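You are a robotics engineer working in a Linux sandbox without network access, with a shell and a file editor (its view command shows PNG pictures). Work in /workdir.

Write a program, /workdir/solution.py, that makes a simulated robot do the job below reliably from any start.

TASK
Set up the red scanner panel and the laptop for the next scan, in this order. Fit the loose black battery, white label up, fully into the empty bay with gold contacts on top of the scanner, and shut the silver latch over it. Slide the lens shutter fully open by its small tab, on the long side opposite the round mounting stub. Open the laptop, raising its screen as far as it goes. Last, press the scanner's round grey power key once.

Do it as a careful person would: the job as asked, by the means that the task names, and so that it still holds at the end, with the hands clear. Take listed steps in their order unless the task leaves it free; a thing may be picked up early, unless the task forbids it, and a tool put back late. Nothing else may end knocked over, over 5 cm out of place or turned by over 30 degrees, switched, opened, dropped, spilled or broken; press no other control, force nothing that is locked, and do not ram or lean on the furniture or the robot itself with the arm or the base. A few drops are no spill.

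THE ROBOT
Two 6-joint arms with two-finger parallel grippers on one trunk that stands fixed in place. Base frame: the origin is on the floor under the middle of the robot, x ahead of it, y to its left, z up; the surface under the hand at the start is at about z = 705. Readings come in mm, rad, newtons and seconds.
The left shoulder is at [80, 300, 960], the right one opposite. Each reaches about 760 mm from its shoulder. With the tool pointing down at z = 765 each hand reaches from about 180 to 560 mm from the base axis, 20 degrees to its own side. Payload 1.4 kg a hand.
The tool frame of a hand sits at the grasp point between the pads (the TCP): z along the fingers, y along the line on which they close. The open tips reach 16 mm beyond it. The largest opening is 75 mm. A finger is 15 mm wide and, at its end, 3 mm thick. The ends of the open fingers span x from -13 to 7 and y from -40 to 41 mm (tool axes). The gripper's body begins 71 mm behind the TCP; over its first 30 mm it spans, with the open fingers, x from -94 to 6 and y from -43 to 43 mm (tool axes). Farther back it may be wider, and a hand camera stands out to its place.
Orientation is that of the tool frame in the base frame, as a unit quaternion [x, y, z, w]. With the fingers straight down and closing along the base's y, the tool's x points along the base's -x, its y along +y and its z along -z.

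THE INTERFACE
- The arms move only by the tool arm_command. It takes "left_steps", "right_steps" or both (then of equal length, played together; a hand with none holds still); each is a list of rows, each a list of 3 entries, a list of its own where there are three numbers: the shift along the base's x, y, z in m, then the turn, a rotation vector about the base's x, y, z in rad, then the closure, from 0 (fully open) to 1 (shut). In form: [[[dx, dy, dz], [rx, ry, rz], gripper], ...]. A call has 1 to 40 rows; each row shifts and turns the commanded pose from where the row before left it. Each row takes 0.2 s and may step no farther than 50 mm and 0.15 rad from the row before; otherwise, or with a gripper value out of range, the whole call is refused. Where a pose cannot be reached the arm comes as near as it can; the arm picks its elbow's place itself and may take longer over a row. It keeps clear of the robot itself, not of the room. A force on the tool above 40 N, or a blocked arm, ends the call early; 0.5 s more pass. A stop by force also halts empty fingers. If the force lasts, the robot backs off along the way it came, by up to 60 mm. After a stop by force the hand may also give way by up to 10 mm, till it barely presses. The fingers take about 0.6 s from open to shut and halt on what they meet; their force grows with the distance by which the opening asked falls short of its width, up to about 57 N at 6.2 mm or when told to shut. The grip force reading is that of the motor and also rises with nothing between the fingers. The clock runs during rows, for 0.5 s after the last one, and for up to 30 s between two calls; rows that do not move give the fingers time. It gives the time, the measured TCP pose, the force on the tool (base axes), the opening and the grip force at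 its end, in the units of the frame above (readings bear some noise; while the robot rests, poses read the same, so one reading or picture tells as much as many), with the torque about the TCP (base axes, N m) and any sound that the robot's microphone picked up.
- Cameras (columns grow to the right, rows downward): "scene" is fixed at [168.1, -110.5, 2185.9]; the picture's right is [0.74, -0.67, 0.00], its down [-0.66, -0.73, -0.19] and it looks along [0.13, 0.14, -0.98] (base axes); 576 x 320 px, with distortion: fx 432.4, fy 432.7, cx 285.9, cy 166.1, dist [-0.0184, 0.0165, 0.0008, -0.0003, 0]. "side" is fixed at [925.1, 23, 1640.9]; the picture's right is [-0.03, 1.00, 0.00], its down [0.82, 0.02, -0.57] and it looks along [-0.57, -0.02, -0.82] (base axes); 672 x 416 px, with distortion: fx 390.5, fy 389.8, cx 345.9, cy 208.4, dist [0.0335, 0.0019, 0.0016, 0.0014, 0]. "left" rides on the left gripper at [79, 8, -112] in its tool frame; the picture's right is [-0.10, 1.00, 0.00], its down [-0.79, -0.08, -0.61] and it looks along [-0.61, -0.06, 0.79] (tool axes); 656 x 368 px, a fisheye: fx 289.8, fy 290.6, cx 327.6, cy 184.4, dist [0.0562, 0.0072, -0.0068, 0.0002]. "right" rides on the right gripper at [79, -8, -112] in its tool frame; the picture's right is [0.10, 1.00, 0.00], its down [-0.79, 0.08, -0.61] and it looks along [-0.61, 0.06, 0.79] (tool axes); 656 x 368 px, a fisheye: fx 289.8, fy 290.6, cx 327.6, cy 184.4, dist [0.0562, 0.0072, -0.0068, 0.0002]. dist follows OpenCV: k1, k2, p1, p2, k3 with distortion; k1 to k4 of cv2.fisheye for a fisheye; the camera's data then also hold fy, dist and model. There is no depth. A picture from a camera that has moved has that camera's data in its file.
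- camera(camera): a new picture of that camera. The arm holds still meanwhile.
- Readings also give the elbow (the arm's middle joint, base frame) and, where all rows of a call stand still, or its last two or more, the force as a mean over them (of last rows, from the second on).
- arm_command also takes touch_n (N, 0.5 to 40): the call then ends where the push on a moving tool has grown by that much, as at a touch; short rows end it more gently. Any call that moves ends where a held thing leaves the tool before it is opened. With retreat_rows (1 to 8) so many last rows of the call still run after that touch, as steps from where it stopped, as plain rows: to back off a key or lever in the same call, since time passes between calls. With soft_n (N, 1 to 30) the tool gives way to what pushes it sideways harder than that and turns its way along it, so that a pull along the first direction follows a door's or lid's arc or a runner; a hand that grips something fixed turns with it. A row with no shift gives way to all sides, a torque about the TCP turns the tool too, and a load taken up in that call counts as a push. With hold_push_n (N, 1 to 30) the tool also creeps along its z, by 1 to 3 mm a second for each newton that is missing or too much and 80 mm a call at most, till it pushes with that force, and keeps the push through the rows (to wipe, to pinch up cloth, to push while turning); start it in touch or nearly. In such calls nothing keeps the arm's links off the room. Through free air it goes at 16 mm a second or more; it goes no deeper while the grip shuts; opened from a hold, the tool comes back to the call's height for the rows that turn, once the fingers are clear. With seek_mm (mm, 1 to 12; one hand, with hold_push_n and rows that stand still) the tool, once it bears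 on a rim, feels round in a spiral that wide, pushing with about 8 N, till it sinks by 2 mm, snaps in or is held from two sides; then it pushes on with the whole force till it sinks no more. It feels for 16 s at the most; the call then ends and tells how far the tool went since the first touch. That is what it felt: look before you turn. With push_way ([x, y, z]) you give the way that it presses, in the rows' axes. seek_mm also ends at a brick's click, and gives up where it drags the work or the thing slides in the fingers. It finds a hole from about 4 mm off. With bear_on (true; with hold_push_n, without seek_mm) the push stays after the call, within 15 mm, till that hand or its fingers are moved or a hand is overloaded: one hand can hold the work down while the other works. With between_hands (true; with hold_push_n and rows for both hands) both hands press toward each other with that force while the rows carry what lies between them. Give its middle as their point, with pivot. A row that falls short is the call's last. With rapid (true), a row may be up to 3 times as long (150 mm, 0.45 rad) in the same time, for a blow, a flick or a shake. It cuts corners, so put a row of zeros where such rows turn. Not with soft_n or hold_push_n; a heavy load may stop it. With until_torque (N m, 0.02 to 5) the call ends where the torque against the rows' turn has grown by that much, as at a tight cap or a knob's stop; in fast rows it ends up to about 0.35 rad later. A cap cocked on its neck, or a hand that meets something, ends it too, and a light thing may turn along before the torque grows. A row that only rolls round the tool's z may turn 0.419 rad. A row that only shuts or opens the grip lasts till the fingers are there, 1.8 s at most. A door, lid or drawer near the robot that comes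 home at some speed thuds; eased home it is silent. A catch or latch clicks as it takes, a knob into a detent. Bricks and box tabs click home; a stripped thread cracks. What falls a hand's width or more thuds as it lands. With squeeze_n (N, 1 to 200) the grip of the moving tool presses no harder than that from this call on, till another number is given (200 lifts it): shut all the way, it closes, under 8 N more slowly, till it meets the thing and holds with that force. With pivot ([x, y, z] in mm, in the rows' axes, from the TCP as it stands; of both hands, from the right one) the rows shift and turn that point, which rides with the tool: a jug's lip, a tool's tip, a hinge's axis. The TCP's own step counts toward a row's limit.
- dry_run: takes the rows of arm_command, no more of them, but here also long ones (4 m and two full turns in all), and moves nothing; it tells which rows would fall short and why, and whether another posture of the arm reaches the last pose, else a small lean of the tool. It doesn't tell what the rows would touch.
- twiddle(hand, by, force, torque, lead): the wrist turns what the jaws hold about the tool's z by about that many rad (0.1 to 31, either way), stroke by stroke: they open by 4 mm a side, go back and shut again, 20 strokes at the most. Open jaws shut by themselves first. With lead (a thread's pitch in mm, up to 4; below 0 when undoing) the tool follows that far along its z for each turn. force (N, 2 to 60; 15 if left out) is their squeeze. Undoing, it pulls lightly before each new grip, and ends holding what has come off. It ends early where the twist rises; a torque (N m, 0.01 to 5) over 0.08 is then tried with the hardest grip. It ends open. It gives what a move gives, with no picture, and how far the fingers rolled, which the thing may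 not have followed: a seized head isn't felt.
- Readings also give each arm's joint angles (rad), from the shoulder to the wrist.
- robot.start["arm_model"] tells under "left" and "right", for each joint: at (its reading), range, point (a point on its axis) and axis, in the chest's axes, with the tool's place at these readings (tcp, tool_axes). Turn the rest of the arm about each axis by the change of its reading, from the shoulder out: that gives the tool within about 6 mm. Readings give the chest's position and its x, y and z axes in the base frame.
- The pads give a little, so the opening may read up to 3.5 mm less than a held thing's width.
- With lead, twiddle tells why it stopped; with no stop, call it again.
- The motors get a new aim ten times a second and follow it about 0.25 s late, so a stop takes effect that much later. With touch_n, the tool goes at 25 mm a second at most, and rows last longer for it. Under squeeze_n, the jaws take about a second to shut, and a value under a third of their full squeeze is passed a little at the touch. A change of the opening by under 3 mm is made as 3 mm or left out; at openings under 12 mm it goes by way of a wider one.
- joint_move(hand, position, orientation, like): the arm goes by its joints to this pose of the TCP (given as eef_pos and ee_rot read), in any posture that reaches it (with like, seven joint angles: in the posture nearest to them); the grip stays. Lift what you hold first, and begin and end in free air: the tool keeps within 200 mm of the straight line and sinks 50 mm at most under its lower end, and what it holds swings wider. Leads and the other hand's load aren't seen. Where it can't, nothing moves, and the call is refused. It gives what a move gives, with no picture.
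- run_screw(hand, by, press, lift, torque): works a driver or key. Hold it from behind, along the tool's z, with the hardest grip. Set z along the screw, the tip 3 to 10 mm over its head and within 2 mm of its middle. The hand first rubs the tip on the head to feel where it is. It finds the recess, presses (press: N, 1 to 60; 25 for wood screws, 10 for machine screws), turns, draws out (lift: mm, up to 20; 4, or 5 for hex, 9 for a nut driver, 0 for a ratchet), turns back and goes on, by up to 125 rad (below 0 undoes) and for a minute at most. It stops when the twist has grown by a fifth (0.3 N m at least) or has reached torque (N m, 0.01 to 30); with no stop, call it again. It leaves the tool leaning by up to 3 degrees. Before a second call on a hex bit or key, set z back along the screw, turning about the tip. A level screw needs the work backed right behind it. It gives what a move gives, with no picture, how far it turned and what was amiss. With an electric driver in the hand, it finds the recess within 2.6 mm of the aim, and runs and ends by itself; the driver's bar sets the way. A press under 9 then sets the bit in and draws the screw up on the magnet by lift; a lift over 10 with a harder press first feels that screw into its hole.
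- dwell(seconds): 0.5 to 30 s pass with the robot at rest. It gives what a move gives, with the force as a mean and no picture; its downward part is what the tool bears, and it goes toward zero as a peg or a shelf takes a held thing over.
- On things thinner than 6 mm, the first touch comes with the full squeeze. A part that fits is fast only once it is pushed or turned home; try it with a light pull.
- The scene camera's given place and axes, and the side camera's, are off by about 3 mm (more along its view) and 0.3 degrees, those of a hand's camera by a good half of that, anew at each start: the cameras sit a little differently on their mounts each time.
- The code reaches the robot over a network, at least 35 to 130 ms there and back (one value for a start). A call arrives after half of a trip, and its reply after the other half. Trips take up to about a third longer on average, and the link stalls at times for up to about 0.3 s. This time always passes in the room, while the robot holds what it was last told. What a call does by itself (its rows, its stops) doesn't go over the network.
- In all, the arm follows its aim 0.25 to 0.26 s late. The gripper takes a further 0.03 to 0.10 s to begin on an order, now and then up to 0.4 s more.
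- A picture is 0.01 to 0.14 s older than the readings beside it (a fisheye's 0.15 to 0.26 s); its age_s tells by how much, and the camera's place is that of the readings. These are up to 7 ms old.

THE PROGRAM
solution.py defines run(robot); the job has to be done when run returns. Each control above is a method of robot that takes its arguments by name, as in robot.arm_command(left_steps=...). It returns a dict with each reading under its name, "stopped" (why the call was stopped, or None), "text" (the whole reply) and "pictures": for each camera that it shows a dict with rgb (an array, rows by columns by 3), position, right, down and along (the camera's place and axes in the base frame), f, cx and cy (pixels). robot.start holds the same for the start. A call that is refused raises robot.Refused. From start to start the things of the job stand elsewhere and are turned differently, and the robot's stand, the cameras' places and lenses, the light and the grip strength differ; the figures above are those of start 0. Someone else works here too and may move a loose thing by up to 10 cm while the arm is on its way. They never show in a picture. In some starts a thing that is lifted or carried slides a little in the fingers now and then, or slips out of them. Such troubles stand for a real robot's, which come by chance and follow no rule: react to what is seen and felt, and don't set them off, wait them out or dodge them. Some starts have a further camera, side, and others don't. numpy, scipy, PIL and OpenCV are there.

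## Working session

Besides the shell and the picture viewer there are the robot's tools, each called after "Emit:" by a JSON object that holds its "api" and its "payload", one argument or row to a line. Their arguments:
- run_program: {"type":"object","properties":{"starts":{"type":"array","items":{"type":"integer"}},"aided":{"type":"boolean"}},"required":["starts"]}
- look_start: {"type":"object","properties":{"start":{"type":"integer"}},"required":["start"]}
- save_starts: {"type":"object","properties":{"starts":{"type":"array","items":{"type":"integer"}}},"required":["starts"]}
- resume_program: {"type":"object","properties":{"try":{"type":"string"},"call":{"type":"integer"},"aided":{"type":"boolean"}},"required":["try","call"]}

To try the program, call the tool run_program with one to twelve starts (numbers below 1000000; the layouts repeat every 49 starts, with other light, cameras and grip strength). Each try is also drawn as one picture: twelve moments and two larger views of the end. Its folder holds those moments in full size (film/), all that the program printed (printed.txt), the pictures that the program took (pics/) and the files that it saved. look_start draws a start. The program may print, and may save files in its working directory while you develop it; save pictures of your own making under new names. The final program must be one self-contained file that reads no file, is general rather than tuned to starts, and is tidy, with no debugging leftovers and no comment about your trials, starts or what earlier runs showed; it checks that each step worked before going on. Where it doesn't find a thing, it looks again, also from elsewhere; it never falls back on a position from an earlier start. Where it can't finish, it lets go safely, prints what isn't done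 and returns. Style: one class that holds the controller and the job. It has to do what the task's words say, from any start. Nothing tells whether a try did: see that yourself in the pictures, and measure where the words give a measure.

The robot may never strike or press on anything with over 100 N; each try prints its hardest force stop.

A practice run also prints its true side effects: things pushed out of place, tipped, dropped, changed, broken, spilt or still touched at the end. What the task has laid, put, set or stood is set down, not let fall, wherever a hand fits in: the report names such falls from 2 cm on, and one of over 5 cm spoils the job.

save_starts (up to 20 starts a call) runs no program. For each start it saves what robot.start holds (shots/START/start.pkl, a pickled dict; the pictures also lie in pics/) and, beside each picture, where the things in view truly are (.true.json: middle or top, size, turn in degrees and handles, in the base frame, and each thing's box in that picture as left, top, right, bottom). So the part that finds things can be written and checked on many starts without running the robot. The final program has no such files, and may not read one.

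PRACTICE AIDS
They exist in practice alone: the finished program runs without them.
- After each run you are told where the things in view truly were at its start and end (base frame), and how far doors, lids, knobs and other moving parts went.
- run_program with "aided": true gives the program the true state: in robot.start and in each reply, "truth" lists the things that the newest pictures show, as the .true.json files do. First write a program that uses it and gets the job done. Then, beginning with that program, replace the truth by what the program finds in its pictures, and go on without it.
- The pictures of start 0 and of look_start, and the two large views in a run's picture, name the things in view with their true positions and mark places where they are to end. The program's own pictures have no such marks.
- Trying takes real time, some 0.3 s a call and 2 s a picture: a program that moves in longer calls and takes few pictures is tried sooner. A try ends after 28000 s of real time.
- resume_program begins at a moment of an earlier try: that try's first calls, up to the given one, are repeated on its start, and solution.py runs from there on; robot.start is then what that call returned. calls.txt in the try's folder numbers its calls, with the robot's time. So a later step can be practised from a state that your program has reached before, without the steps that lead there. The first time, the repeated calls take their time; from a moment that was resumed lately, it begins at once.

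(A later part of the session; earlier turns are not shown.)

```bash
cd /workdir; cat src/50_find.py src/60_battery.py
```

```text
    # ------------------------------------------------------------------ finding things

    def detect(self, view, name, centre=(650, 150), radius=560, floor=TABLE):
        """Searches a picture for a thing that stands on the floor height within radius of centre."""
        marks, step, yaws, spread, count, enough = {
            'scanner': (SCANNER_MARKS, 10, range(0, 360, 6), [8, 8, 1, 0, 0, 0.06], 4, 2.15),
            'laptop': (laptop_marks(self.value('lid')), 12, range(0, 360, 6), [15, 15, 1, 0, 0, 0.08], 1, 2.1),
            'battery': (BATTERY_MARKS, 3.5, range(0, 180, 10), [3, 3, 0.5, 0.005, 0.005, 0.1], 4, 2.45)}[name]
        yaws = np.array(yaws) * DEG
        if name != 'battery' and name in self.anchor:
            yaws = yaws[np.abs(wrap(yaws - heading(self.frame(name)))) < 60 * DEG]
        before, results = (self.state.copy(), self.spread.copy(), dict(self.anchor), self.holder), []
        for score, pose in self.search(view, marks, centre, radius, step, yaws, floor, count):
            self.place(name, pose, spread)
            self.forget_camera_link(view, name)
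            share, found, state, new_spread = self.match(view, name)
            if found >= 16 and score + 2 * share > enough:
                results.append((score + 2 * share, (state, new_spread, dict(self.anchor), self.holder)))
            self.state, self.spread = before[0].copy(), before[1].copy()
        self.state, self.spread, self.anchor, self.holder = max(results, key=lambda r: r[0])[1] if results else before
        return bool(results)

    def forget_camera_link(self, view, name):
        """A thing that a camera has just found shares that camera's error: move the two together."""
        slot = SLOT[name]
        values, axes = np.linalg.eigh(self.spread)
        root = axes * np.sqrt(np.maximum(values, 0))
        camera, thing = self.camera_frame(view), self.frame(name)
        moved = inverse(thing) @ self.camera_frame(view, self.state + 1e-3 * root.T) @ inverse(camera) @ thing / 1e-3
        ray = carry(inverse(thing), camera[:3, 3])
        root[slot][:2] += (moved[:, :2, 3] - moved[:, 2:3, 3] * ray[:2] / ray[2]).T
        root[slot][5] += moved[:, 1, 0]
        self.spread = root @ root.T

    def inspect(self, points, towards=UP, distances=(230, 270), hands=SIDE, shun=None):
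        """A picture of the points by a hand camera, taken from about the direction towards."""
        points = np.atleast_2d(points)
        middle, turns = points.mean(0), leaning((0, 20, 40, 60, 80), 30)
        poses = np.concatenate([at(middle) @ turns @ at(-carry(CAMERA, distance * unit(np.array([0, -0.3, 1]))))
                                for distance in distances])
        eyes = carry(poses, CAMERA[:3, 3])
        right, down, _ = np.moveaxis(unit(carry(inverse(poses @ CAMERA), points)), -1, 0)
        shown = ((np.abs(right) < 0.8) & (np.abs(down) < 0.52) & (down < np.maximum(np.abs(right) - 0.25, 0))
                 & self.in_sight(eyes[:, None], points, self.frames()))
        cost = 25 * angle_between(eyes - middle, towards) + norm(eyes - middle) / 30 - 40 * shown.mean(1)
        if shun is not None:
            cost += 20 * np.exp(-norm(eyes - shun) / 60)
        best = (-np.inf, None, None)
        for hand in hands:
            way = np.nan_to_num(norm((backward(hand, poses) - self.joints(hand)) * JOINT_LEVER))
            score = self.rate(hand, poses[:, None], self.width(hand), margin=25) - cost - way / 80
            score += 6 * self.is_out(hand)
            if score.max() > best[0]:
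                best = score.max(), hand, poses[score.argmax()]
        if best[1] is None:
            raise RuntimeError('no hand can get a view')
        self.travel(*best[1:])
        return self.look(best[1])

    def survey(self):
        """Takes the hands up and out of the way, and finds the scanner and the laptop."""
        for hand in filter(self.is_out, SIDE):
            self.move(hand, shift(z=max(995 - self.tool(hand)[2, 3], 5)) @ self.tool(hand), pace=40, still=0)
            self.play(hand, [PARK])
        self.look_around()
        for name in ('scanner', 'laptop'):
            for point in LOOKOUTS:
                if name not in self.anchor:
                    self.detect(self.inspect(point, distances=(400, 450)), name, point[:2], 400)
            if name not in self.anchor:
                raise RuntimeError(f'the {name} is not to be seen')
        return True

    def look_around(self):
        """Finds the scanner and the laptop by the fixed cameras, or corrects their places."""
        views = [self.look(camera) for camera in self.fixed_cameras]
        for name in ('scanner', 'laptop'):
            for view in views:
                if name in self.anchor:
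                    self.correct(view, name)
                else:
                    self.detect(view, name)
        return views

    def calibrate(self, hand):
        """Learns an arm's errors from a picture of the scanner before that arm first goes near anything."""
        eye = None
        for _ in range(3):
            if hand in self.calibrated:
                return
            view = self.inspect(carry(self.frame('scanner'), [20, 0, 75]), distances=(255, 295), hands=[hand], shun=eye)
            eye = self.camera_frame(view)[:3, 3]
            if self.see(view, 'scanner', least=45):
                self.calibrated.add(hand)
        if hand not in self.calibrated:
            raise RuntimeError('the scanner is not where it was seen')

    def see(self, view, name, least=25):
        """Corrects the place of the scanner or the laptop by a picture; searches for it if it has been moved."""
        return (self.correct(view, name, share=0.68, least=least)
                or self.detect(view, name, self.frame(name)[:2, 3], 160))

    # ------------------------------------------------------------------------ battery

    def see_battery(self, view, near, radius=140):
        """Finds the battery, label up, near a point, and reads which way round it lies."""
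        floors = (TABLE + RED_TOP, TABLE) if near[2] > TABLE + 55 else (TABLE, TABLE + RED_TOP)
        self.battery_known = any(self.detect(view, 'battery', near[:2], radius, floor) for floor in floors)
        if not self.battery_known:
            return False
        pose, to_camera = self.frame('battery'), inverse(self.camera_frame(view))
        lines = [project(view, carry(to_camera @ pose, np.column_stack(grid(xs, np.linspace(-28, 28, 57), [30]))))
                 for xs in (np.linspace(-9, -2, 8), np.linspace(2, 9, 8))]
        upper, lower = (sample(view['planes'][LIGHT], pixels).mean() for pixels in lines)
        if upper > lower:
            self.anchor['battery'] = self.anchor['battery'] @ turn('z', np.pi)
            signs = np.ones(len(self.state))
            signs[SLOT['battery']] = -1, -1, 1, -1, -1, 1
            self.state, self.spread = self.state * signs, self.spread * np.outer(signs, signs)
        return True

    def battery_places(self):
        """Where to look for the battery: where it was, where a fixed camera shows its like, and then all over."""
        if 'battery' in self.anchor:
            yield carry(self.frame('battery'), [0, 0, 32])
        for hand in SIDE:
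            self.park(hand)
        for view in self.look_around():
            if self.detect(view, 'battery', (350, 50), 450):
                yield carry(self.frame('battery'), [0, 0, 32])
        yield carry(self.frame('scanner'), [20, 0, 100])
        yield from LOOKOUTS

    def find_battery(self):
        eye = None
        for point in self.battery_places():
            view = self.inspect(point, distances=(215, 255) if eye is None else (255, 320), shun=eye)
            self.correct(view, 'scanner')
            if self.see_battery(view, point, 140 if eye is None else 200):
                return
            eye = self.camera_frame(view)[:3, 3]
        raise RuntimeError('the battery is not to be seen')

    def plan_carry(self):
        """The hand, the grasp and the goal of the next carry: the bay, or a stop for a better grasp."""
        here, scanner = self.frame('battery'), self.frame('scanner')
        places = np.array([here, scanner @ BAY])
        scores = self.grasp_scores(places)
        direct = scores.min(0) - GRASP_COST
        if direct.max() < 6:
            x, y, yaw = grid((45, 75), (-90, -30, 105), np.arange(0, 360, 45) * DEG)
            stops = np.concatenate([scanner @ shift(x, y, RED_TOP) @ turn('z', yaw),
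                                    here @ turn('z', np.arange(45, 360, 45) * DEG)])
            stops = stops[self.room_around('battery', stops) > 14]
            places, scores = np.concatenate([places, stops]), np.concatenate([scores, self.grasp_scores(stops)])
        carries = np.minimum(scores[:, None], scores) - GRASP_COST
        ease = carries.max((2, 3))
        worth = ease[:, 1].copy()
        for _ in range(2):
            worth = np.maximum(worth, np.minimum(ease + 8, worth).max(1) - 7)
        choices = np.minimum(ease[0] + 8, worth) - 7
        choices[:2] = -np.inf, ease[0, 1]
        goal = int(choices.argmax())
        if not np.isfinite(choices[goal]):
            return None
        hand, grasp = np.unravel_index(carries[0, goal].argmax(), carries.shape[2:])
        return list(SIDE)[hand], GRASPS[grasp], None if goal == 1 else places[goal]

    def grasp_scores(self, places):
        """The scores of all grasps of the battery, by place, hand and grasp."""
        lifts = shift(z=np.array([0, 50.0]))
        return np.array([[self.rate(hand, lifts @ (pose @ GRASPS)[:, None], 52, ('battery', 'rim', 'strip', 'scanner')
                                    if pose[2, 3] > TABLE + 40 else ('battery',), {'battery': pose}, 1.0)
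                          for hand in SIDE] for pose in places])

    def pick(self, hand, grasp):
        """Takes the battery with the grasp; False if it is no longer where the plan took it to be."""
        self.calibrate(hand)
        planned = self.frame('battery')
        self.travel(hand, shift(z=60) @ planned @ grasp, 58)
        for height in (24, 0):
            view = self.look(hand)
            self.correct(view, 'scanner')
            self.see_battery(view, planned[:3, 3])
            change = inverse(planned) @ self.frame('battery')
            if not self.battery_known or norm(change[:2, 3]) > 15 or abs(heading(change)) > 10 * DEG:
                self.move(hand, shift(z=height + 15) @ self.tool(hand))
                return False
            pose = shift(z=height) @ self.frame('battery') @ grasp
            self.settle(hand, pose, 1.5, 3)
        self.grip(hand, 0)
        if not 33 < self.width(hand) < 42:
            self.battery_known = False
            raise RuntimeError('the fingers missed the battery')
        held = inverse(self.tool(hand) @ inverse(grasp)) @ self.frame('battery')
        self.place('battery', self.tool(hand) @ inverse(grasp) @ shift(0, *held[1:3, 3]), [1, 2, 2, 0.03, 0.01, 0.01], hand)
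        self.move(hand, shift(z=35) @ pose)
        self.see_held(hand)
        return True

    def see_held(self, hand):
        """Measures how the battery sits in the fingers, where it may have slid, and where the scanner is."""
        view = self.look(hand)
        self.doubt('battery', [0.1, 0.4, 0.4, 0.008, 0.002, 0.002])
        if not self.correct(view, 'battery', share=0.8):
            self.doubt('battery', [0.3, 5, 5, 0.15, 0.01, 0.01])
            self.correct(view, 'battery', share=0.7)
        self.correct(view, 'scanner')

    def holding_at(self, hand, pose):
        """The tool pose that puts the held battery at the pose."""
        return pose @ inverse(self.frame('battery')) @ self.tool(hand)

    def let_go(self, hand):
        """Opens the fingers round the battery, which stands on something, and draws them out."""
        self.holder, pose = 'room', self.frame('battery')
        self.place('battery', pose, [2, 2, 2, 0.04, 0.04, 0.04])
        self.relax(hand)
        self.grip(hand, 54)
        self.move(hand, shift(z=45) @ self.tool(hand))

    def set_down(self, hand, pose):
        """Sets the held battery down at the pose."""
        offset = inverse(self.frame('scanner')) @ pose
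        self.travel(hand, self.holding_at(hand, shift(z=35) @ pose))
        self.see_held(hand)
        pose = self.frame('scanner') @ offset if pose[2, 3] > TABLE + 40 else pose
        self.settle(hand, self.holding_at(hand, shift(z=35) @ pose), 2, 1)
        self.move(hand, self.holding_at(hand, shift(z=-12) @ pose), pace=8)
        self.let_go(hand)

    def put_aside(self, hand):
        """Sets the held battery down on the nearest free place on the scanner or the table."""
        here, scanner = self.frame('battery'), self.frame('scanner')
        x, y, z = grid(np.arange(-240, 241, 30), np.arange(-240, 241, 30), (0, RED_TOP))
        spots = scanner @ shift(x, y, z) @ turn('z', heading(here) - heading(scanner))
        spots = spots[((z == 0) | (np.abs(x - 48) < 30) & (np.abs(y) < 115)) & (self.room_around('battery', spots) > 12)]
        paths = shift(z=np.array([35, 0])) @ self.holding_at(hand, spots)[:, None]
        index = self.best_path(paths, norm((spots - here)[:, :3, 3]) / 10, 54, [hand], touch=('scanner', 'table'))[1]
        if index is None:
            raise RuntimeError('there is no place to set the battery down')
        self.set_down(hand, spots[index])

    def in_bay(self):
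        """How far the battery is from its seat: sideways, upward and by its tilt."""
        seat = inverse(self.frame('scanner') @ BAY) @ self.frame('battery')
        return norm(seat[:2, 3]), seat[2, 3], angle_between(seat[:3, 2], UP)

    def is_seated(self):
        return np.less(self.in_bay(), (3, 2.5, 3 * DEG)).all()

    def insert(self, hand):
        """Dips a corner of the held battery into the bay, slides it to the walls, levels it and presses it home."""
        def tool(side, inward, height, tilted):
            corner = np.array([19 * side, -31, 0])
            tilt = turn('x', 4 * DEG * tilted) @ turn('y', 7 * DEG * side * tilted)
            pose = at(corner + [-side * inward, inward, height]) @ tilt @ at(-corner)
            return self.holding_at(hand, self.frame('scanner') @ BAY @ pose)

        self.travel(hand, shift(z=45) @ tool(1, 5, 0, 0))
        self.see_held(hand)
        paths = np.array([[tool(side, 4, 12, 1), tool(side, 0, 5, 1)] for side in (1, -1)])
        side = (1, -1)[self.rate(hand, paths, self.width(hand), ('rim', 'strip', 'post', 'bar')).argmax()]
        for _ in range(4):
            self.settle(hand, tool(side, 4, 15, 1), 2, 2)
            self.see_held(hand)
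            self.settle(hand, tool(side, 4, 11, 1), 1.5, 3)
            self.note('hover', False)
            self.heard, sag = '', self.aim[hand] - self.read_joints(hand)
            self.move(hand, tool(side, 4, 3, 1), pace=6)
            self.note('down', False)
            self.move(hand, tool(side, -8, 2, 1), tool(side, -6, -2, 0), tool(side, 0, -8, 0), pace=6)
            self.note('in', False)
            for force in (8, 8):
                if 'snap' not in self.heard and self.in_bay()[1] < 5:
                    self.play(hand, [self.aim[hand] + self.give(hand, -force * UP)], 8)
            self.relax(hand)
            self.see_held(hand)
            self.note('end', False)
            if 'snap' in self.heard or self.is_seated():
                self.let_go(hand)
                return
            self.play(hand, [self.read_joints(hand) + sag], 10, still=0)
            self.move(hand, shift(z=12) @ self.tool(hand), pace=8)
        raise RuntimeError('the battery does not go into the bay')

    def fit_battery(self):
        for _ in range(8):
            if not self.battery_known:
                self.find_battery()
            self.bring_within_reach('scanner', self.plan_carry)
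            hand, grasp, goal = self.plan_carry()
            if not self.pick(hand, grasp):
                continue
            if goal is not None:
                self.set_down(hand, goal)
                continue
            self.insert(hand)
            self.correct(self.look(hand), 'scanner', 'battery')
            self.note('left', False)
            if self.is_seated():
                self.place('battery', self.frame('scanner') @ BAY, [0.5] * 3 + [0.005] * 3, 'scanner')
                return True
        return False
```

```bash
cd /workdir; cat src/70_controls.py src/75_laptop.py src/80_drag.py src/90_job.py
```

```text
    # --------------------------------------------------------- latch, shutter and key

    def plan_slide(self, points, ways, touch, moved):
        """The hand and its poses, in the scanner's frame, that come down beside a part and push it along the points.

        Each point gives the tips' lowest height. The first pose hovers, the second stands short of the first point.
        """
        scanner = self.frame('scanner')
        turns = turn('z', -heading(scanner)) @ leaning((0, 8, 16, 30, 45, 60))
        poses = shift(z=tip_lead(turns, [-UP])) @ touching(points, ways, turns)
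        start = at(-12 * ways[0]) @ poses[:, :1]
        paths = np.concatenate([shift(z=45) @ start, start, poses], 1)
        moved = {name: scanner @ frames[[0, 0, *range(len(points))]] for name, frames in moved.items()}
        cost = 12 * angle_between(turns[:, :3, 2], -UP) + 0.25 * tip_lead(turns, ways).max(1)
        hand, index = self.best_path(scanner @ paths, cost, 0, touch=touch, moved=moved)
        return hand and (hand, paths[index], ways)

    def slide(self, hand, path, ways):
        """Comes down beside a part of the scanner, pushes it along the path, and draws back."""
        self.calibrate(hand)
        self.travel(hand, self.frame('scanner') @ path[0], 0)
        for height in (22, 0):
            self.see(self.look(hand), 'scanner')
            self.settle(hand, self.frame('scanner') @ shift(z=height) @ path[1], 2, 3)
        scanner = self.frame('scanner')
        self.heard = ''
        self.push(hand, scanner @ path[2:], ways @ scanner[:3, :3].T, 7)
        self.relax(hand)
        back = at(-8 * scanner[:3, :3] @ ways[-1]) @ self.tool(hand)
        self.move(hand, back, shift(z=45) @ back, pace=12)

    def see_part(self, name, points, towards, values):
        """Measures the latch or the shutter, which lies along the points, from the direction towards."""
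        eye = None
        for _ in range(3):
            scanner = self.frame('scanner')
            view = self.inspect(carry(scanner, points), scanner[:3, :3] @ towards, (190, 230), shun=eye)
            eye = self.camera_frame(view)[:3, 3]
            if self.see(view, 'scanner', least=20):
                return self.measure(view, name, values)
        raise RuntimeError(f'the {name} is not to be seen')

    def plan_latch(self):
        bars = LATCH_PIVOT @ turn('z', np.linspace(min(self.value('latch'), 80 * DEG), LATCH_SHUT + 10 * DEG, 6))
        return self.plan_slide(carry(bars, [42, -3, 106]), bars[:, :3, 1], ('bar', 'fin'), {'latch': bars})

    def shut_latch(self):
        """Swings the latch over the battery; it is shut if it was heard to take or is seen there."""
        for _ in range(3):
            self.bring_within_reach('scanner', self.plan_latch)
            self.slide(*self.plan_latch())
            taken = 'click' in self.heard
            self.assume('latch', LATCH_SHUT, 0.05)
            sweep = carry(LATCH_PIVOT, [[0, 0, 103], [50, 0, 103], [0, 50, 103]])
            angle = self.see_part('latch', sweep, UP, np.arange(0, 93, 2) * DEG)
            self.note('latch %.0f' % (angle / DEG), None)
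            if angle > LATCH_SHUT - (20 if taken else 3) * DEG:
                self.assume('latch', LATCH_SHUT, 0.02)
                return True
        return False

    def plan_shutter(self):
        tabs = shift(y=np.linspace(min(self.value('shutter'), 28), SHUTTER_TRAVEL + 9, 3))
        plans = (self.plan_slide(carry(tabs, point), tabs[:, :3, 1], ('tab',), {'shutter': tabs})
                 for point in ([133, 7, 36], [135, 7, 43]))
        return next(filter(None, plans), None)

    def open_shutter(self):
        """Pushes the tab against its stop and sees that it is there."""
        for _ in range(3):
            self.bring_within_reach('scanner', self.plan_shutter)
            self.slide(*self.plan_shutter())
            self.assume('shutter', SHUTTER_TRAVEL, 2)
            way = self.see_part('shutter', [[141, 10, 53], [141, 46, 53]], [1, 0, 1], np.arange(0, 37, 0.5))
            self.note('shutter %.1f' % way, None)
            if way > SHUTTER_TRAVEL - 3:
                self.put_back('scanner')
                return True
        return False

    def plan_key(self):
        """The hand and its pose, in the scanner's frame, with the shut tips on the power key."""
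        scanner = self.frame('scanner')
        turns = turn('z', -heading(scanner)) @ leaning((0, 8, 16, 30, 45, 60))
        poses = touching(POWER_KEY, -UP[None], turns)
        paths = scanner @ shift(z=np.array([45, 3])) @ poses
        hand, index = self.best_path(paths, 15 * angle_between(turns[:, :3, 2], -UP), 0, touch=('strip', 'scanner'))
        return hand and (hand, poses[index, 0])

    def display_lit(self):
        """Whether the scanner's display, which is black while it is off, shines blue."""
        view = self.inspect(carry(self.frame('scanner'), DISPLAY[::7]), distances=(190, 230))
        self.see(view, 'scanner')
        pixels = project(view, carry(inverse(self.camera_frame(view)) @ self.frame('scanner'), DISPLAY))
        blue = -sample(view['planes'][GOLD], pixels) * sample(view['free'], pixels)
        self.note('display %s' % np.round(np.percentile(blue, (25, 50, 75)), 2), None)
        return np.percentile(blue, 75) > 0.08

    def press_power_key(self):
        """Presses the key; a further try is made only if it has neither clicked nor lit the display."""
        for _ in range(3):
            if not self.key_clicked:
                self.bring_within_reach('scanner', self.plan_key)
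                self.press(*self.plan_key())
            if self.display_lit():
                return True
        return False

    def press(self, hand, pose):
        self.calibrate(hand)
        self.travel(hand, self.frame('scanner') @ shift(z=45) @ pose, 0)
        for height in (22, 8):
            self.see(self.look(hand), 'scanner', least=18)
            self.settle(hand, self.frame('scanner') @ shift(z=height) @ pose, 1.5, 3)
        self.heard, pose = '', self.frame('scanner') @ pose
        self.note('key', False, hand, pose)
        self.move(hand, shift(z=-4) @ pose, pace=5)
        self.note('key', False, hand, pose)
        for _ in range(3):
            self.play(hand, [self.aim[hand] + self.give(hand, -5 * UP)], 8)
            self.note('key', False, hand, pose)
            self.key_clicked = 'click' in self.heard
            if self.key_clicked:
                break
        self.move(hand, shift(z=45) @ self.tool(hand), pace=15, ahead=self.read_joints(hand) - self.aim[hand])

    # ------------------------------------------------------------------------- laptop

    def see_base(self):
        """Corrects the laptop's place by the fixed cameras; searches for it if it has been moved."""
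        views = [self.look(camera) for camera in self.fixed_cameras]
        return (sum(self.correct(view, 'laptop', share=0.75, least=18) for view in views)
                or any(self.see(view, 'laptop') for view in views))

    def see_laptop(self):
        """Measures the laptop from where a hand camera sees the whole screen; tries other views if it does not."""
        eye, known = None, (self.state.copy(), self.spread.copy(), dict(self.anchor))
        for angle in (self.value('lid'), self.value('lid'), 25 * DEG, 75 * DEG):
            self.assume('lid', angle, 3 * DEG)
            lid = self.frame('lid')
            way = -lid[:3, 2] - self.frame('laptop')[:3, 1]
            way[2] = max(way[2], 0)
            view = self.inspect(carry(lid, EDGES['screen']['point'][::4] - 2 * UP), way, (380, 460, 540), shun=eye)
            eye = self.camera_frame(view)[:3, 3]
            if self.see_base() and self.scan(view, 'lid', np.arange(12, 136, 6) * DEG, 3 * DEG, 'screen'):
                return
            self.state, self.spread, self.anchor = known[0].copy(), known[1].copy(), dict(known[2])
        raise RuntimeError('the laptop is not to be seen')

    def lid_strokes(self, angles):
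        """Ways to push the lid through the angles: poses in the laptop's frame, and scores by hand, way and angle."""
        laptop, lids = self.frame('laptop'), HINGE @ turn('x', -angles)
        turns = turn('z', -heading(laptop)) @ leaning((50, 65, 80, 95), 90)
        turns = turns[turns[:, 1, 2] > 0.35]
        spots = np.column_stack(grid(np.linspace(-180, 180, 7), (-242, -210, -170, -135, -105), [-3.5]))
        poses = np.concatenate([touching(carry(lids, spot), lids[:, :3, 2], turns) for spot in spots])
        slant = angle_between(poses[..., :3, 2], lids[:, :3, 2])
        force = lid_moment(angles) / np.repeat(-spots[:, 1], len(turns))[:, None]
        scores = np.full((len(SIDE),) + force.shape, -np.inf)
        for side, hand in enumerate(SIDE):
            rows = np.arange(len(poses))
            for k, way in enumerate(lid_ways(angles) @ laptop[:3, :3].T):
                rows = rows[(slant[rows, k] < 72 * DEG) & (force[rows, k] < 10.5)]
                paths = laptop @ at(np.outer((0, -25) if k == 0 else [0], lids[k, :3, 2])) @ poses[rows, k, None]
                scores[side, rows, k] = self.rate(hand, paths, 0, ('lid',), {'lid': laptop @ lids[k]}, 2,
                                                  force[rows, k, None, None] * way) - 6 * slant[rows, k] - force[rows, k]
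                rows = rows[np.isfinite(scores[side, rows, k])]
        return poses, np.minimum.accumulate(scores, -1)

    def lid_within_reach(self):
        """Whether both the next and the last stretch of the lid's way can be pushed."""
        now, end = self.value('lid'), LID_STOP + 3 * DEG
        return all(np.isfinite(self.lid_strokes(np.linspace(*stretch, 2))[1][..., -1].max())
                   for stretch in ((end, max(now, 110 * DEG)), (now, min(now + 35 * DEG, end))))

    def raise_lid(self):
        """Pushes the lid from inside as far as one stroke can."""
        now, end = self.value('lid'), LID_STOP + 3 * DEG
        angles = np.linspace(now, end, int(abs(end - now) / (5 * DEG)) + 2)
        poses, scores = self.lid_strokes(angles)
        scores += 20 * angles + 6 * (angles == end) + [[[3 * self.is_out(hand)]] for hand in SIDE]
        scores[..., 0] = -np.inf
        if not np.isfinite(scores.max()):
            raise RuntimeError('the lid is out of reach')
        side, index, last = np.unravel_index(scores.argmax(), scores.shape)
        hand, path, angles = list(SIDE)[side], poses[index, :last + 1], angles[:last + 1]
        self.note('stroke %s %s %s' % (hand, np.round(angles[[0, -1]] / DEG), self.rel(HINGE @ turn('x', -angles[0]), path[0] @ TIP)), None)
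        hover = at(-25 * turn('x', -now)[:3, 2]) @ path[0]
        self.calibrate(hand)
        self.travel(hand, self.frame('laptop') @ hover, 0)
        laptop, first = self.frame('laptop'), (inverse(HINGE) @ path[0] @ TIP)[1:3, 3]
        self.settle(hand, laptop @ hover, 4, 2)
        load = lid_moment(now) / norm(first)
        self.push(hand, laptop @ path, lid_ways(angles) @ laptop[:3, :3].T, load + 7, 0.6 * load)
        tip = self.tool(hand) @ TIP
        self.relax(hand)
        self.doubt('laptop', [6, 6, 0, 0, 0, 0.03])
        self.see_base()
        tip = (inverse(self.frame('laptop') @ HINGE) @ tip)[1:3, 3]
        self.assume('lid', now + np.arctan2(*tip) - np.arctan2(*first), 3 * DEG)
        self.note('lid by tip %.1f' % (self.value('lid') / DEG), None)
        self.move(hand, at(-30 * self.frame('lid')[:3, 2]) @ self.tool(hand))

    def open_laptop(self):
        for _ in range(6):
            self.see_laptop()
            self.note('lid %.1f laptop %s' % (self.value('lid') / DEG, self.rel(np.eye(4), self.frame('laptop') @ shift(-30.3, -137.65))), None)
            if self.value('lid') > LID_STOP - 3 * DEG:
                self.put_back('laptop')
                return True
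            self.bring_within_reach('laptop', self.lid_within_reach)
            self.raise_lid()
        return False

    # ------------------------------------------------- sliding the scanner or the laptop

    def holds(self, name):
        """Where a hand can pull or push a thing, in its frame: (point, directions, tool poses, opening, parts)."""
        holds = []
        if name == 'scanner':
            walls = [((123, y, 45), 180) for y in (-145, -70, 85, 145)] + [((-68, y, 40), 0) for y in (-135, 135)]
            walls += [((x, 160 * end, 40), -90 * end) for x in (0, 100) for end in (-1, 1)]
            stub, bar = shift(-112, 0, 35), LATCH_PIVOT @ turn('z', self.value('latch')) @ shift(36, 0, 101)
            holds.append((stub[:3, 3], range(0, 360, 30), pinching(stub, range(-60, 61, 15), 14), OPEN, ('stub',)))
            if self.value('latch') < 15 * DEG:
                holds.append((bar[:3, 3], (-5, -25, -45), pinching(bar, range(-60, 61, 10), 8), 40, ('bar', 'fin')))
        else:
            walls = [((x, -284, 20), 90) for x in range(-170, 171, 85)] + [((-204, -260, 20), 0)]
            walls += [((204, y, 20), 180) for y in (-255, -140, -30)]
            swivel, flip = grid(np.arange(-45, 46, 15) * DEG, (0, np.pi))
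            for x in range(-160, 161, 80):
                edge = HINGE @ turn('x', -self.value('lid')) @ shift(x, -254, 2.5)
                poses = edge @ turn('z', swivel) @ turn('x', -np.pi / 2) @ turn('z', flip)
                holds.append((edge[:3, 3], range(-150, -29, 20), poses, 50, ()))
        for point, direction in walls:
            way = turn('z', direction * DEG)[None, :3, 0]
            turns = leaning((20, 45, 65), 45)
            poses = touching(np.array(point), way, turns[turns[:, :3, 2] @ way[0] > 0.25])[:, 0]
            holds.append((np.array(point), direction + np.array([-15, 0, 15]), poses, 0, ('scanner', 'strip', 'base')))
        return holds

    def plan_drag(self, name, cost, works):
        """The cheapest stroke that a hand can make and at whose end the test works holds."""
        here, frames, strokes = self.frame(name), self.frames(), []
        for hold in self.holds(name):
            for direction in np.array(hold[1]) * DEG:
                path = slid(name, hold[0], direction, 26)
                gaps = self.room_around(name, here @ path)
                free = np.minimum.accumulate(gaps) > min(gaps[0], 15) - 2
                strokes += [(price, path[:k + 1], direction, hold) for k, price in enumerate(cost(here @ path))
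                            if k >= 2 and k % 2 == 0 and free[k] and np.isfinite(price)]
        hopeless = set()
        for _, path, direction, (point, _, poses, opening, touch) in sorted(strokes, key=lambda stroke: stroke[0]):
            if (*point, direction) in hopeless:
                continue
            way, marks = turn('z', direction)[:3, 0], path[[0, 0, 0, len(path) // 2, -1]]
            hover = poses @ shift(z=-45) if opening else at(40 * UP - 20 * way) @ poses
            paths = here @ marks @ np.stack([hover, poses if opening else at(-20 * way) @ poses] + [poses] * 3, 1)
            moved = {rider: here @ marks @ inverse(here) @ frames[rider] for rider in self.riders(name)}
            loads = 18 * (here @ marks)[:, :3, :3] @ way
            hand, index = self.best_path(paths, 0, opening, touch=touch, moved=moved, margin=2, loads=loads)
            if hand is None:
                hopeless.add((*point, direction))
            elif self.holds_at(name, here @ path[[-3, -1]], works):
                return hand, hover[index], poses[index], opening, path, way
        return None

    def holds_at(self, name, places, test):
        """Whether the test holds with the thing at each of the places."""
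        for place in places:
            with self.supposing(name, place):
                passed = test()
            if not passed:
                return False
        return True

    def drag(self, name, hand, hover, pose, opening, path, way):
        """Takes hold of a thing, or sets the shut tips against it, and slides it along the path."""
        self.note('drag %s %s hold %s way %s to %s' % (name, hand, self.rel(np.eye(4), pose), np.round(way, 2), self.rel(FOOTING[name][0], path[-1] @ FOOTING[name][0])), None)
        self.calibrate(hand)
        self.travel(hand, self.frame(name) @ hover, opening)
        self.correct(self.look(hand), 'scanner' if name == 'scanner' else 'screen', share=0.8, least=30)
        here = self.frame(name)
        self.home.setdefault(name, here)
        self.settle(hand, here @ hover, 3, 1)
        self.settle(hand, here @ at(-15 * way * (not opening)) @ pose, 2.5, 3)
        if opening:
            self.grip(hand, 0)
        if not opening or self.width(hand) > 3:
            start = self.tool(hand) if opening else here @ pose
            marks = here @ path
            self.push(hand, marks @ inverse(here) @ start, marks[:, :3, :3] @ unit(way + 0.35 * UP * (name == 'laptop' and opening > 0)), 30, 8)
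            self.relax(hand)
            tools = here @ path @ inverse(here) @ start
            reached = norm(tools[:, :3, 3] - self.tool(hand)[:3, 3]).argmin()
            self.place(name, here @ path[reached], [12, 12, 1, 0, 0, 0.1])
        if opening:
            self.grip(hand, opening)
        back = self.tool(hand) @ inverse(pose) @ hover
        self.move(hand, back if opening else at(-20 * self.frame(name)[:3, :3] @ way) @ self.tool(hand), back)
        if name == 'scanner':
            self.see(self.inspect(carry(self.frame(name), [20, 0, 75]), distances=(255, 295)), name)
        else:
            self.doubt('lid', 4 * DEG)
            self.see_laptop()
        self.note('dragged %s; from home %s' % (self.rel(here @ FOOTING[name][0], self.frame(name) @ FOOTING[name][0]), self.rel(self.home[name] @ FOOTING[name][0], self.frame(name) @ FOOTING[name][0])), None)

    def bring_within_reach(self, name, plan):
        """Slides a thing, as little as is needed, till the plan for the next step can be made."""
        for _ in range(3):
            if plan():
                return
            home = self.home.get(name, self.frame(name))
            stroke = self.plan_drag(name, lambda ends: displacement(name, home, ends), plan)
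            if stroke is None:
                break
            self.drag(name, *stroke)
        if not plan():
            raise RuntimeError(f'the {name} is out of reach')

    def put_back(self, name, works=lambda: True):
        """Slides a thing back toward where it stood, as far as the test works still holds; True once it is near."""
        for _ in range(6):
            now = displacement(name, self.home[name], self.frame(name)) if name in self.home else 0

            def cost(ends):
                left = displacement(name, self.home[name], ends)
                return np.where(left < now - 0.15, left, np.inf)

            stroke = now > 0.5 and self.plan_drag(name, cost, works)
            if not stroke:
                break
            self.drag(name, *stroke)
        return now < 0.85

    # ---------------------------------------------------------------------------- job

    def recover(self):
        """Lets go of all, the battery on the table or the scanner, takes the hands away and looks again."""
        for hand in filter(self.is_out, SIDE):
            self.relax(hand)
            if self.holder == hand:
                self.put_aside(hand)
            elif self.closure[hand] == 1 and self.width(hand) > 3:
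                self.grip(hand, min(self.width(hand) + 20, OPEN))
            self.park(hand)
        self.look_around()

    def attempt(self, step):
        """Does a step, and begins it anew after a mishap; True once it is seen to be done."""
        for _ in range(3):
            try:
                return step()
            except (RuntimeError, self.robot.Refused) as mishap:
                print('Mishap:', mishap)
            try:
                self.recover()
            except (RuntimeError, self.robot.Refused) as mishap:
                print('Mishap:', mishap)
        return False

    def do_job(self):
        steps = {'find the scanner and the laptop': self.survey,
                 'fit the battery': self.fit_battery,
                 'shut the latch': self.shut_latch,
                 'open the shutter': self.open_shutter,
                 'open the laptop': self.open_laptop,
                 'press the power key': self.press_power_key}
        left = list(steps)
        while left and self.attempt(steps[left[0]]):
            self.note('DONE ' + left[0], None)
            left.pop(0)
        left += [f'slide the {name} back to its place' for name in list(self.home)
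                 if not self.attempt(lambda: self.put_back(name))]
        for hand in SIDE:
            self.attempt(lambda: self.park(hand))
        print('Not done: ' + ', '.join(left) if left else 'All is done.')


def run(robot):
    ScanSetup(robot).do_job()
```

```bash
cd /workdir; cat tools/dbg.py tools/off.py tools/py tools/pr tools/lg tools/build.sh tools/plans.py exp/all.py exp/e12.py; ls runs runs/020_start14 runs/020_start14/pics | head -120
```

```text
import pickle, time
class Dbg(ScanSetup):
    def __init__(s, robot):
        s.views = []; s.T = []; s.t0 = time.time()
        if 'scene' not in robot.start['pictures']: robot.start['pictures']['scene'] = None
        s.truth = {}
        class Tap:
            def __getattr__(_, k): return getattr(robot, k)
            def camera(_, **kw):
                r = robot.camera(**kw)
                s.truth.update({t['name']: t for t in r.get('truth') or []}); return r
        super().__init__(Tap())
    def look(s, camera):
        v = super().look(camera)
        s.views.append(dict(pic={k: x for k, x in v.items() if k not in ('planes', 'free')}, **s.snapshot()))
        return v
    def snapshot(s):
        d = {k: x for k, x in s.__dict__.items() if k not in ('robot', 'views', 'T', 't0')}
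        d['readings'] = {k: x for k, x in s.readings.items() if k not in ('pictures', 'truth', 'arm_model')}
        return pickle.loads(pickle.dumps(d))
    def correct(s, view, *names, **kw):
        m = s.match(view, *names); ok = super().correct(view, *names, **kw)
        print('  see', len(s.views) - 1, view['name'], names, '%.2f' % m[0], m[1], ok)
        return ok
    def play(s, hand, *a, **kw):
        ok = super().play(hand, *a, **kw)
        s.T.append((hand, s.readings['t'], s.aim[hand].copy(), s.read[hand].copy(), s.readings[hand + '_ft_force'], s.readings[hand + '_ft_torque'], s.width(hand)))
        extra = [l for l in s.readings['text'].split('\n') if l.split(':')[0] not in s.readings and l.strip()]
        if extra or not ok: print('  !!', hand, s.readings['t'], s.readings['stopped'], ' | '.join(extra)[:300])
        return ok
    def take_readings(s, r):
        if r.get('heard'): print('  HEARD', r['t'], r['heard'])
        super().take_readings(r)
    def show(s, hand, pose=None, tag=''):
        r = s.readings; o = '%s %s t%.0f' % (tag, hand[0], r['t'])
        if pose is not None: o += ' err %s %s' % (np.round((s.tool(hand) - pose)[:3, 3], 1), np.round(rotation_between(pose, s.tool(hand)) / DEG, 1))
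        print(o, 'F', r[hand + '_ft_force'], 'w', r[hand + '_width'], r[hand + '_finger_force'])
    def rel(s, a, b):
        D = inverse(a) @ b
        return np.round(np.r_[D[:3, 3], Rotation.from_matrix(D[:3, :3]).as_rotvec() / DEG], 1)
    def dump(s):
        s.views.append(dict(pic=None, **s.snapshot())); pickle.dump(s.views, open('views.pkl', 'wb')); pickle.dump(s.T, open('calls.pkl', 'wb'))
    def note(s, tag, see=True, hand=None, pose=None):
        if see is None: return print(tag, 't%.0f' % s.readings['t'])
        if hand: return s.show(hand, pose, tag)
        if see: s.see_held(s.holder); s.show(s.holder)
        print(tag, 'in bay', s.rel(s.frame('scanner') @ BAY, s.frame('battery')))
    def pick(s, hand, grasp):
        print('pick', hand, 'pitch %.0f' % (np.arcsin(-grasp[2, 0]) / DEG), grasp[:3, 3].round(0), 'battery at', s.rel(np.eye(4), s.frame('battery'))); return super().pick(hand, grasp)
    def set_down(s, hand, pose):
        print('set down at', s.rel(s.frame('scanner'), pose)); return super().set_down(hand, pose)
    def scan(s, view, name, *a):
        ok = super().scan(view, name, *a); m = s.match(view, *a[2:]); T = s.truth
        print('  scan', name, ok, '%.2f %d' % m[:2], 'value %.1f' % (s.value(name) / (1 if name == 'shutter' else DEG)))
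        if name == 'lid': print('       laptop', s.rel(np.eye(4), s.frame('laptop') @ shift(-30.3, -137.65))[[0, 1, 5]], *(('TRUE', T['laptop lid']['now'], T['laptop']['centre'][:2], T['laptop']['yaw'], T['laptop']['tilt']) if 'laptop lid' in T else ()))
        return ok
    def detect(s, view, name, *a):
        ok = super().detect(view, name, *a)
        if name != 'battery' or not ok: print('  detect', view['name'], name, ok)
        return ok
    def plan_drag(s, *a):
        t = time.process_time(); r = super().plan_drag(*a); print('plan_drag %.1fs' % (time.process_time() - t)); return r
def guarded(robot, job):
    j = Dbg(robot)
    try: job(j)
    except Exception:
        import traceback, sys; traceback.print_exc(file=sys.stdout)
    j.dump(); print('\n' * 2500)
def resumed(robot, run, t, job):
    """goes on from the state kept with the last picture at robot time t"""
    V = pickle.load(open(f'/workdir/runs/{run}/views.pkl', 'rb'))
    d = [d for d in V if abs(d['readings']['t'] - t) < 0.06][0]
    robot.start['pictures'] = {'scene': None}
    j = Dbg(robot); truth = j.truth
    j.__dict__.update({k: x for k, x in d.items() if k != 'pic'}); j.truth = truth
    try: job(j)
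    except Exception:
        import traceback, sys; traceback.print_exc(file=sys.stdout)
    j.dump(); print('\n' * 2500)
import sys,pickle,time; sys.path.insert(0,'/workdir/tools')
from sol import *
import sol
from truth import truth
from mont import mont
class Fake:
    def __init__(s,start): s.start=start; s.pics=dict(start['pictures'])
    def camera(s,camera): return {'pictures':{camera:s.pics[camera]}}
def shot(s): return ScanSetup(Fake(pickle.load(open(f'/workdir/shots/{s}/start.pkl','rb'))))
def true_frames(T):
    if not isinstance(T,dict): T=truth(T)
    P=lambda t:shift(*t['centre'][:2],TABLE)@turn('z',t['yaw']*DEG)
    return dict(scanner=P(T['red scanner panel']),battery=P(T['battery pack']),laptop=P(T['laptop'])@shift(30.3,137.65))
def diff(A,B): D=inverse(B)@A; return np.round([*D[:3,3],heading(D)/DEG],1)
def draw(j,view,names,k=1,g=0.6,crop=None):
    im=cv2.resize((255*(view['rgb'][...,::-1]/255.)**g*(0.75+0.25*view['free'][...,None])).astype(np.uint8),None,fx=k,fy=k,interpolation=cv2.INTER_CUBIC)
    for n in names:
        e,px,nn,sc=j.visible_edges(view,EDGES[n],j.state)
        if not len(e): continue
        off,c=find_edges(view,e['colour'],px,nn,np.full(len(e),2.5))
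        for p,o,cc in zip(px,off,c): cv2.circle(im,np.int32(np.round(((p+.5)*k-.5)*8)).tolist(),9,(0,255,0) if cc>0.035 and abs(o)<1.5 else (255,80,0),-1,cv2.LINE_AA,3)
    return im
def load(run): return pickle.load(open(f'/workdir/runs/{run}/views.pkl','rb'))
def restore(d):
    """(job, view) as they were when the picture was taken"""
    j=ScanSetup.__new__(ScanSetup); j.__dict__.update({k:x for k,x in pickle.loads(pickle.dumps(d)).items() if k!='pic'})
    if 'read' not in d: j.take_readings(j.readings)
    if d['pic'] is None: return j,None
    v=dict(d['pic']); v['planes']=colour_planes(v['rgb']); v['free']=j.free_pixels(v); return j,v
def ortho(j,view,frame,o,ex,ey,ur,vr,k=5,g=0.45,step=10):
    us=np.arange(ur[0],ur[1],1/k); vs=np.arange(vr[1],vr[0],-1/k); U,W=np.meshgrid(us,vs)
    P=np.array(o,float)+U[...,None]*np.array(ex,float)+W[...,None]*np.array(ey,float)
    im=cv2.remap(view['rgb'],project(view,carry(inverse(j.camera_frame(view))@frame,P.reshape(-1,3))).reshape(U.shape+(2,)).astype(np.float32),None,cv2.INTER_CUBIC)
    im=im[...,::-1].astype(np.float32); im=(255*np.clip(im/max(np.percentile(im,97),1),0,1)**g).astype(np.uint8).copy()
    for u in range(int(np.ceil(ur[0]/step))*step,int(ur[1]),step):
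        x=int((u-ur[0])*k); cv2.putText(im,str(u),(x-10,im.shape[0]-4),0,0.35,(255,0,0))
        for w in range(int(np.ceil(vr[0]/step))*step,int(vr[1]),step): cv2.circle(im,(x,int((vr[1]-w)*k)),1,(0,255,0),-1)
    for w in range(int(np.ceil(vr[0]/step))*step,int(vr[1]),step): cv2.putText(im,str(w),(0,int((vr[1]-w)*k)+3),0,0.35,(255,0,0))
    return im
#!/bin/bash
# runs stdin as a python script with tools/ importable and off.* imported
cd /workdir/tools; (echo "from off import *"; cat) | exec python3 - "$@"
#!/bin/bash
# prints a run's log without blank lines; default: the newest run
d=${1:+/workdir/runs/$1}; d=${d:-$(ls -dt /workdir/runs/* | head -1)}; echo $d; grep -v '^$' $d/printed.txt | cut -c1-${2:-200}
#!/bin/bash
# short log of runs: lg 019_start3 ...
for r in "$@"; do /workdir/tools/pr $r ${W:-170} | grep -v "^push\|  see .*True$\|in bay\|^key\|^       laptop\|detect scene .* True\|HEARD\|^DONE find"; done
#!/bin/bash
# build.sh [experiment]: concatenates src/*.py (and the debug class plus an experiment) into solution.py
cd /workdir; cat src/*.py | grep -v '^ *self\.note(' > tools/sol.py
if [ -n "$1" ]; then cat src/*.py tools/dbg.py $1 > solution.py; else cp tools/sol.py solution.py; fi
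python3 -m py_compile solution.py
"""offline: which plans exist per layout, and which drag would be chosen"""
from off import *
def job(s):
    j=shot(s); F=true_frames(s)
    for n in F: j.place(n,F[n],[1]*6)
    for h in SIDE: j.read[h]=PARK.copy()
    return j
def rel(a,b):
    D=inverse(a)@b; return np.round([*D[:2,3],heading(D)/DEG])
def need(j,name,plan,tag):
    t=time.time()
    if plan(): return ''
    home=j.home.setdefault(name,j.frame(name)); C=FOOTING[name][0]
    st=j.plan_drag(name,lambda e:displacement(name,home,e),plan)
    if st is None: return ' %s:NONE(%.0fs)'%(tag,time.time()-t)
    j.place(name,j.frame(name)@st[4][-1],[1]*6)
    return ' %s:%s%s w%s %s(%.0fs)'%(tag,st[0][0],st[2][:3,3].round(),round(np.arctan2(st[5][1],st[5][0])/DEG),rel(home@C,j.frame(name)@C),time.time()-t)
def back(j,name):
    o=''
    for _ in range(6):
        if name not in j.home: break
        now=displacement(name,j.home[name],j.frame(name))
        if now<0.5: break
        st=j.plan_drag(name,lambda e:np.where(displacement(name,j.home[name],e)<now-0.15,displacement(name,j.home[name],e),np.inf),lambda:True)
        if st is None: o+=' STUCK%.1f'%now; break
        j.place(name,j.frame(name)@st[4][-1],[1]*6); o+=' back:%s%s->%.1f'%(st[0][0],st[2][:3,3].round(),displacement(name,j.home[name],j.frame(name)))
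    return o
if __name__=='__main__':
  for s in map(int,sys.argv[1:]):
    j=job(s); o='%2d'%s
    o+=need(j,'scanner',j.plan_carry,'bay')
    j.place('battery',j.frame('scanner')@BAY,[1]*6,'scanner')
    o+=need(j,'scanner',j.plan_latch,'latch'); j.assume('latch',np.pi/2,0.1)
    o+=need(j,'scanner',j.plan_shutter,'tab'); j.assume('shutter',34,0.1)
    o+=back(j,'scanner')
    o+=need(j,'laptop',j.lid_within_reach,'lid'); j.assume('lid',LID_STOP,0.1)
    o+=back(j,'laptop')
    o+=need(j,'scanner',j.plan_key,'key')
    print(o,flush=True)
def run(robot): guarded(robot, job)
def job(j):
    j.do_job()
    for c in j.fixed_cameras: j.look(c)
def run(robot): resumed(robot, '019_start14', 215.7, job)
def job(j):
    hand, pose = j.plan_key(); pose = j.frame('scanner') @ pose
    def tell():
        j.look(hand); j.look('scene')
        print([(k, {a: b for a, b in t.items() if a not in ('box', 'size', 'name', 'handles', 'handle')}) for k, t in j.truth.items() if 'power key' in k])
    j.settle(hand, shift(z=8) @ pose, 1.5, 3)
    for n in range(2):
        for z in (3, 1, -1, -3, -5):
            j.move(hand, shift(z=z) @ pose, pace=5, start=shift(z=z + (5 if z == 3 else 2)) @ pose); j.note('key', False, hand, pose); print(j.readings['text'][-100:].split('\n')[-1]); tell()
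        j.move(hand, shift(z=45) @ j.tool(hand), pace=15, ahead=j.read_joints(hand) - j.aim[hand])
        print(j.display_lit()); tell()
        print(list(j.truth)); print(j.truth.get('red scanner panel'))
        j.travel(hand, shift(z=45) @ pose); j.settle(hand, shift(z=8) @ pose, 1.5, 3)
runs:
004_start10
005_start0
006_start0
007_start0
008_start14
009_start2
009_start25
010_start0
011_start15
012_start0
012_start15
013_start15
014_start15
015_start0
016_start0
017_start0
018_start0
018_start14
018_start3
018_start8
019_start14
019_start2
019_start25
019_start3
019_start36
019_start8
020_start14

runs/020_start14:
calls.pkl
calls.txt
film
film.png
pics
printed.txt
solution.py
views.pkl

runs/020_start14/pics:
201_left.json
201_left.png
202_scene.json
202_scene.png
204_left.json
204_left.png
205_scene.json
205_scene.png
207_left.json
207_left.png
208_scene.json
208_scene.png
210_left.json
210_left.png
211_scene.json
211_scene.png
213_left.json
213_left.png
214_scene.json
214_scene.png
217_left.json
217_left.png
218_left.json
218_left.png
219_scene.json
219_scene.png
225_left.json
225_left.png
226_scene.json
226_scene.png
228_left.json
228_left.png
229_scene.json
229_scene.png
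231_left.json
231_left.png
232_scene.json
232_scene.png
234_left.json
234_left.png
235_scene.json
235_scene.png
237_left.json
237_left.png
238_scene.json
238_scene.png
241_left.json
241_left.png
242_left.json
242_left.png
243_scene.json
243_scene.png
```

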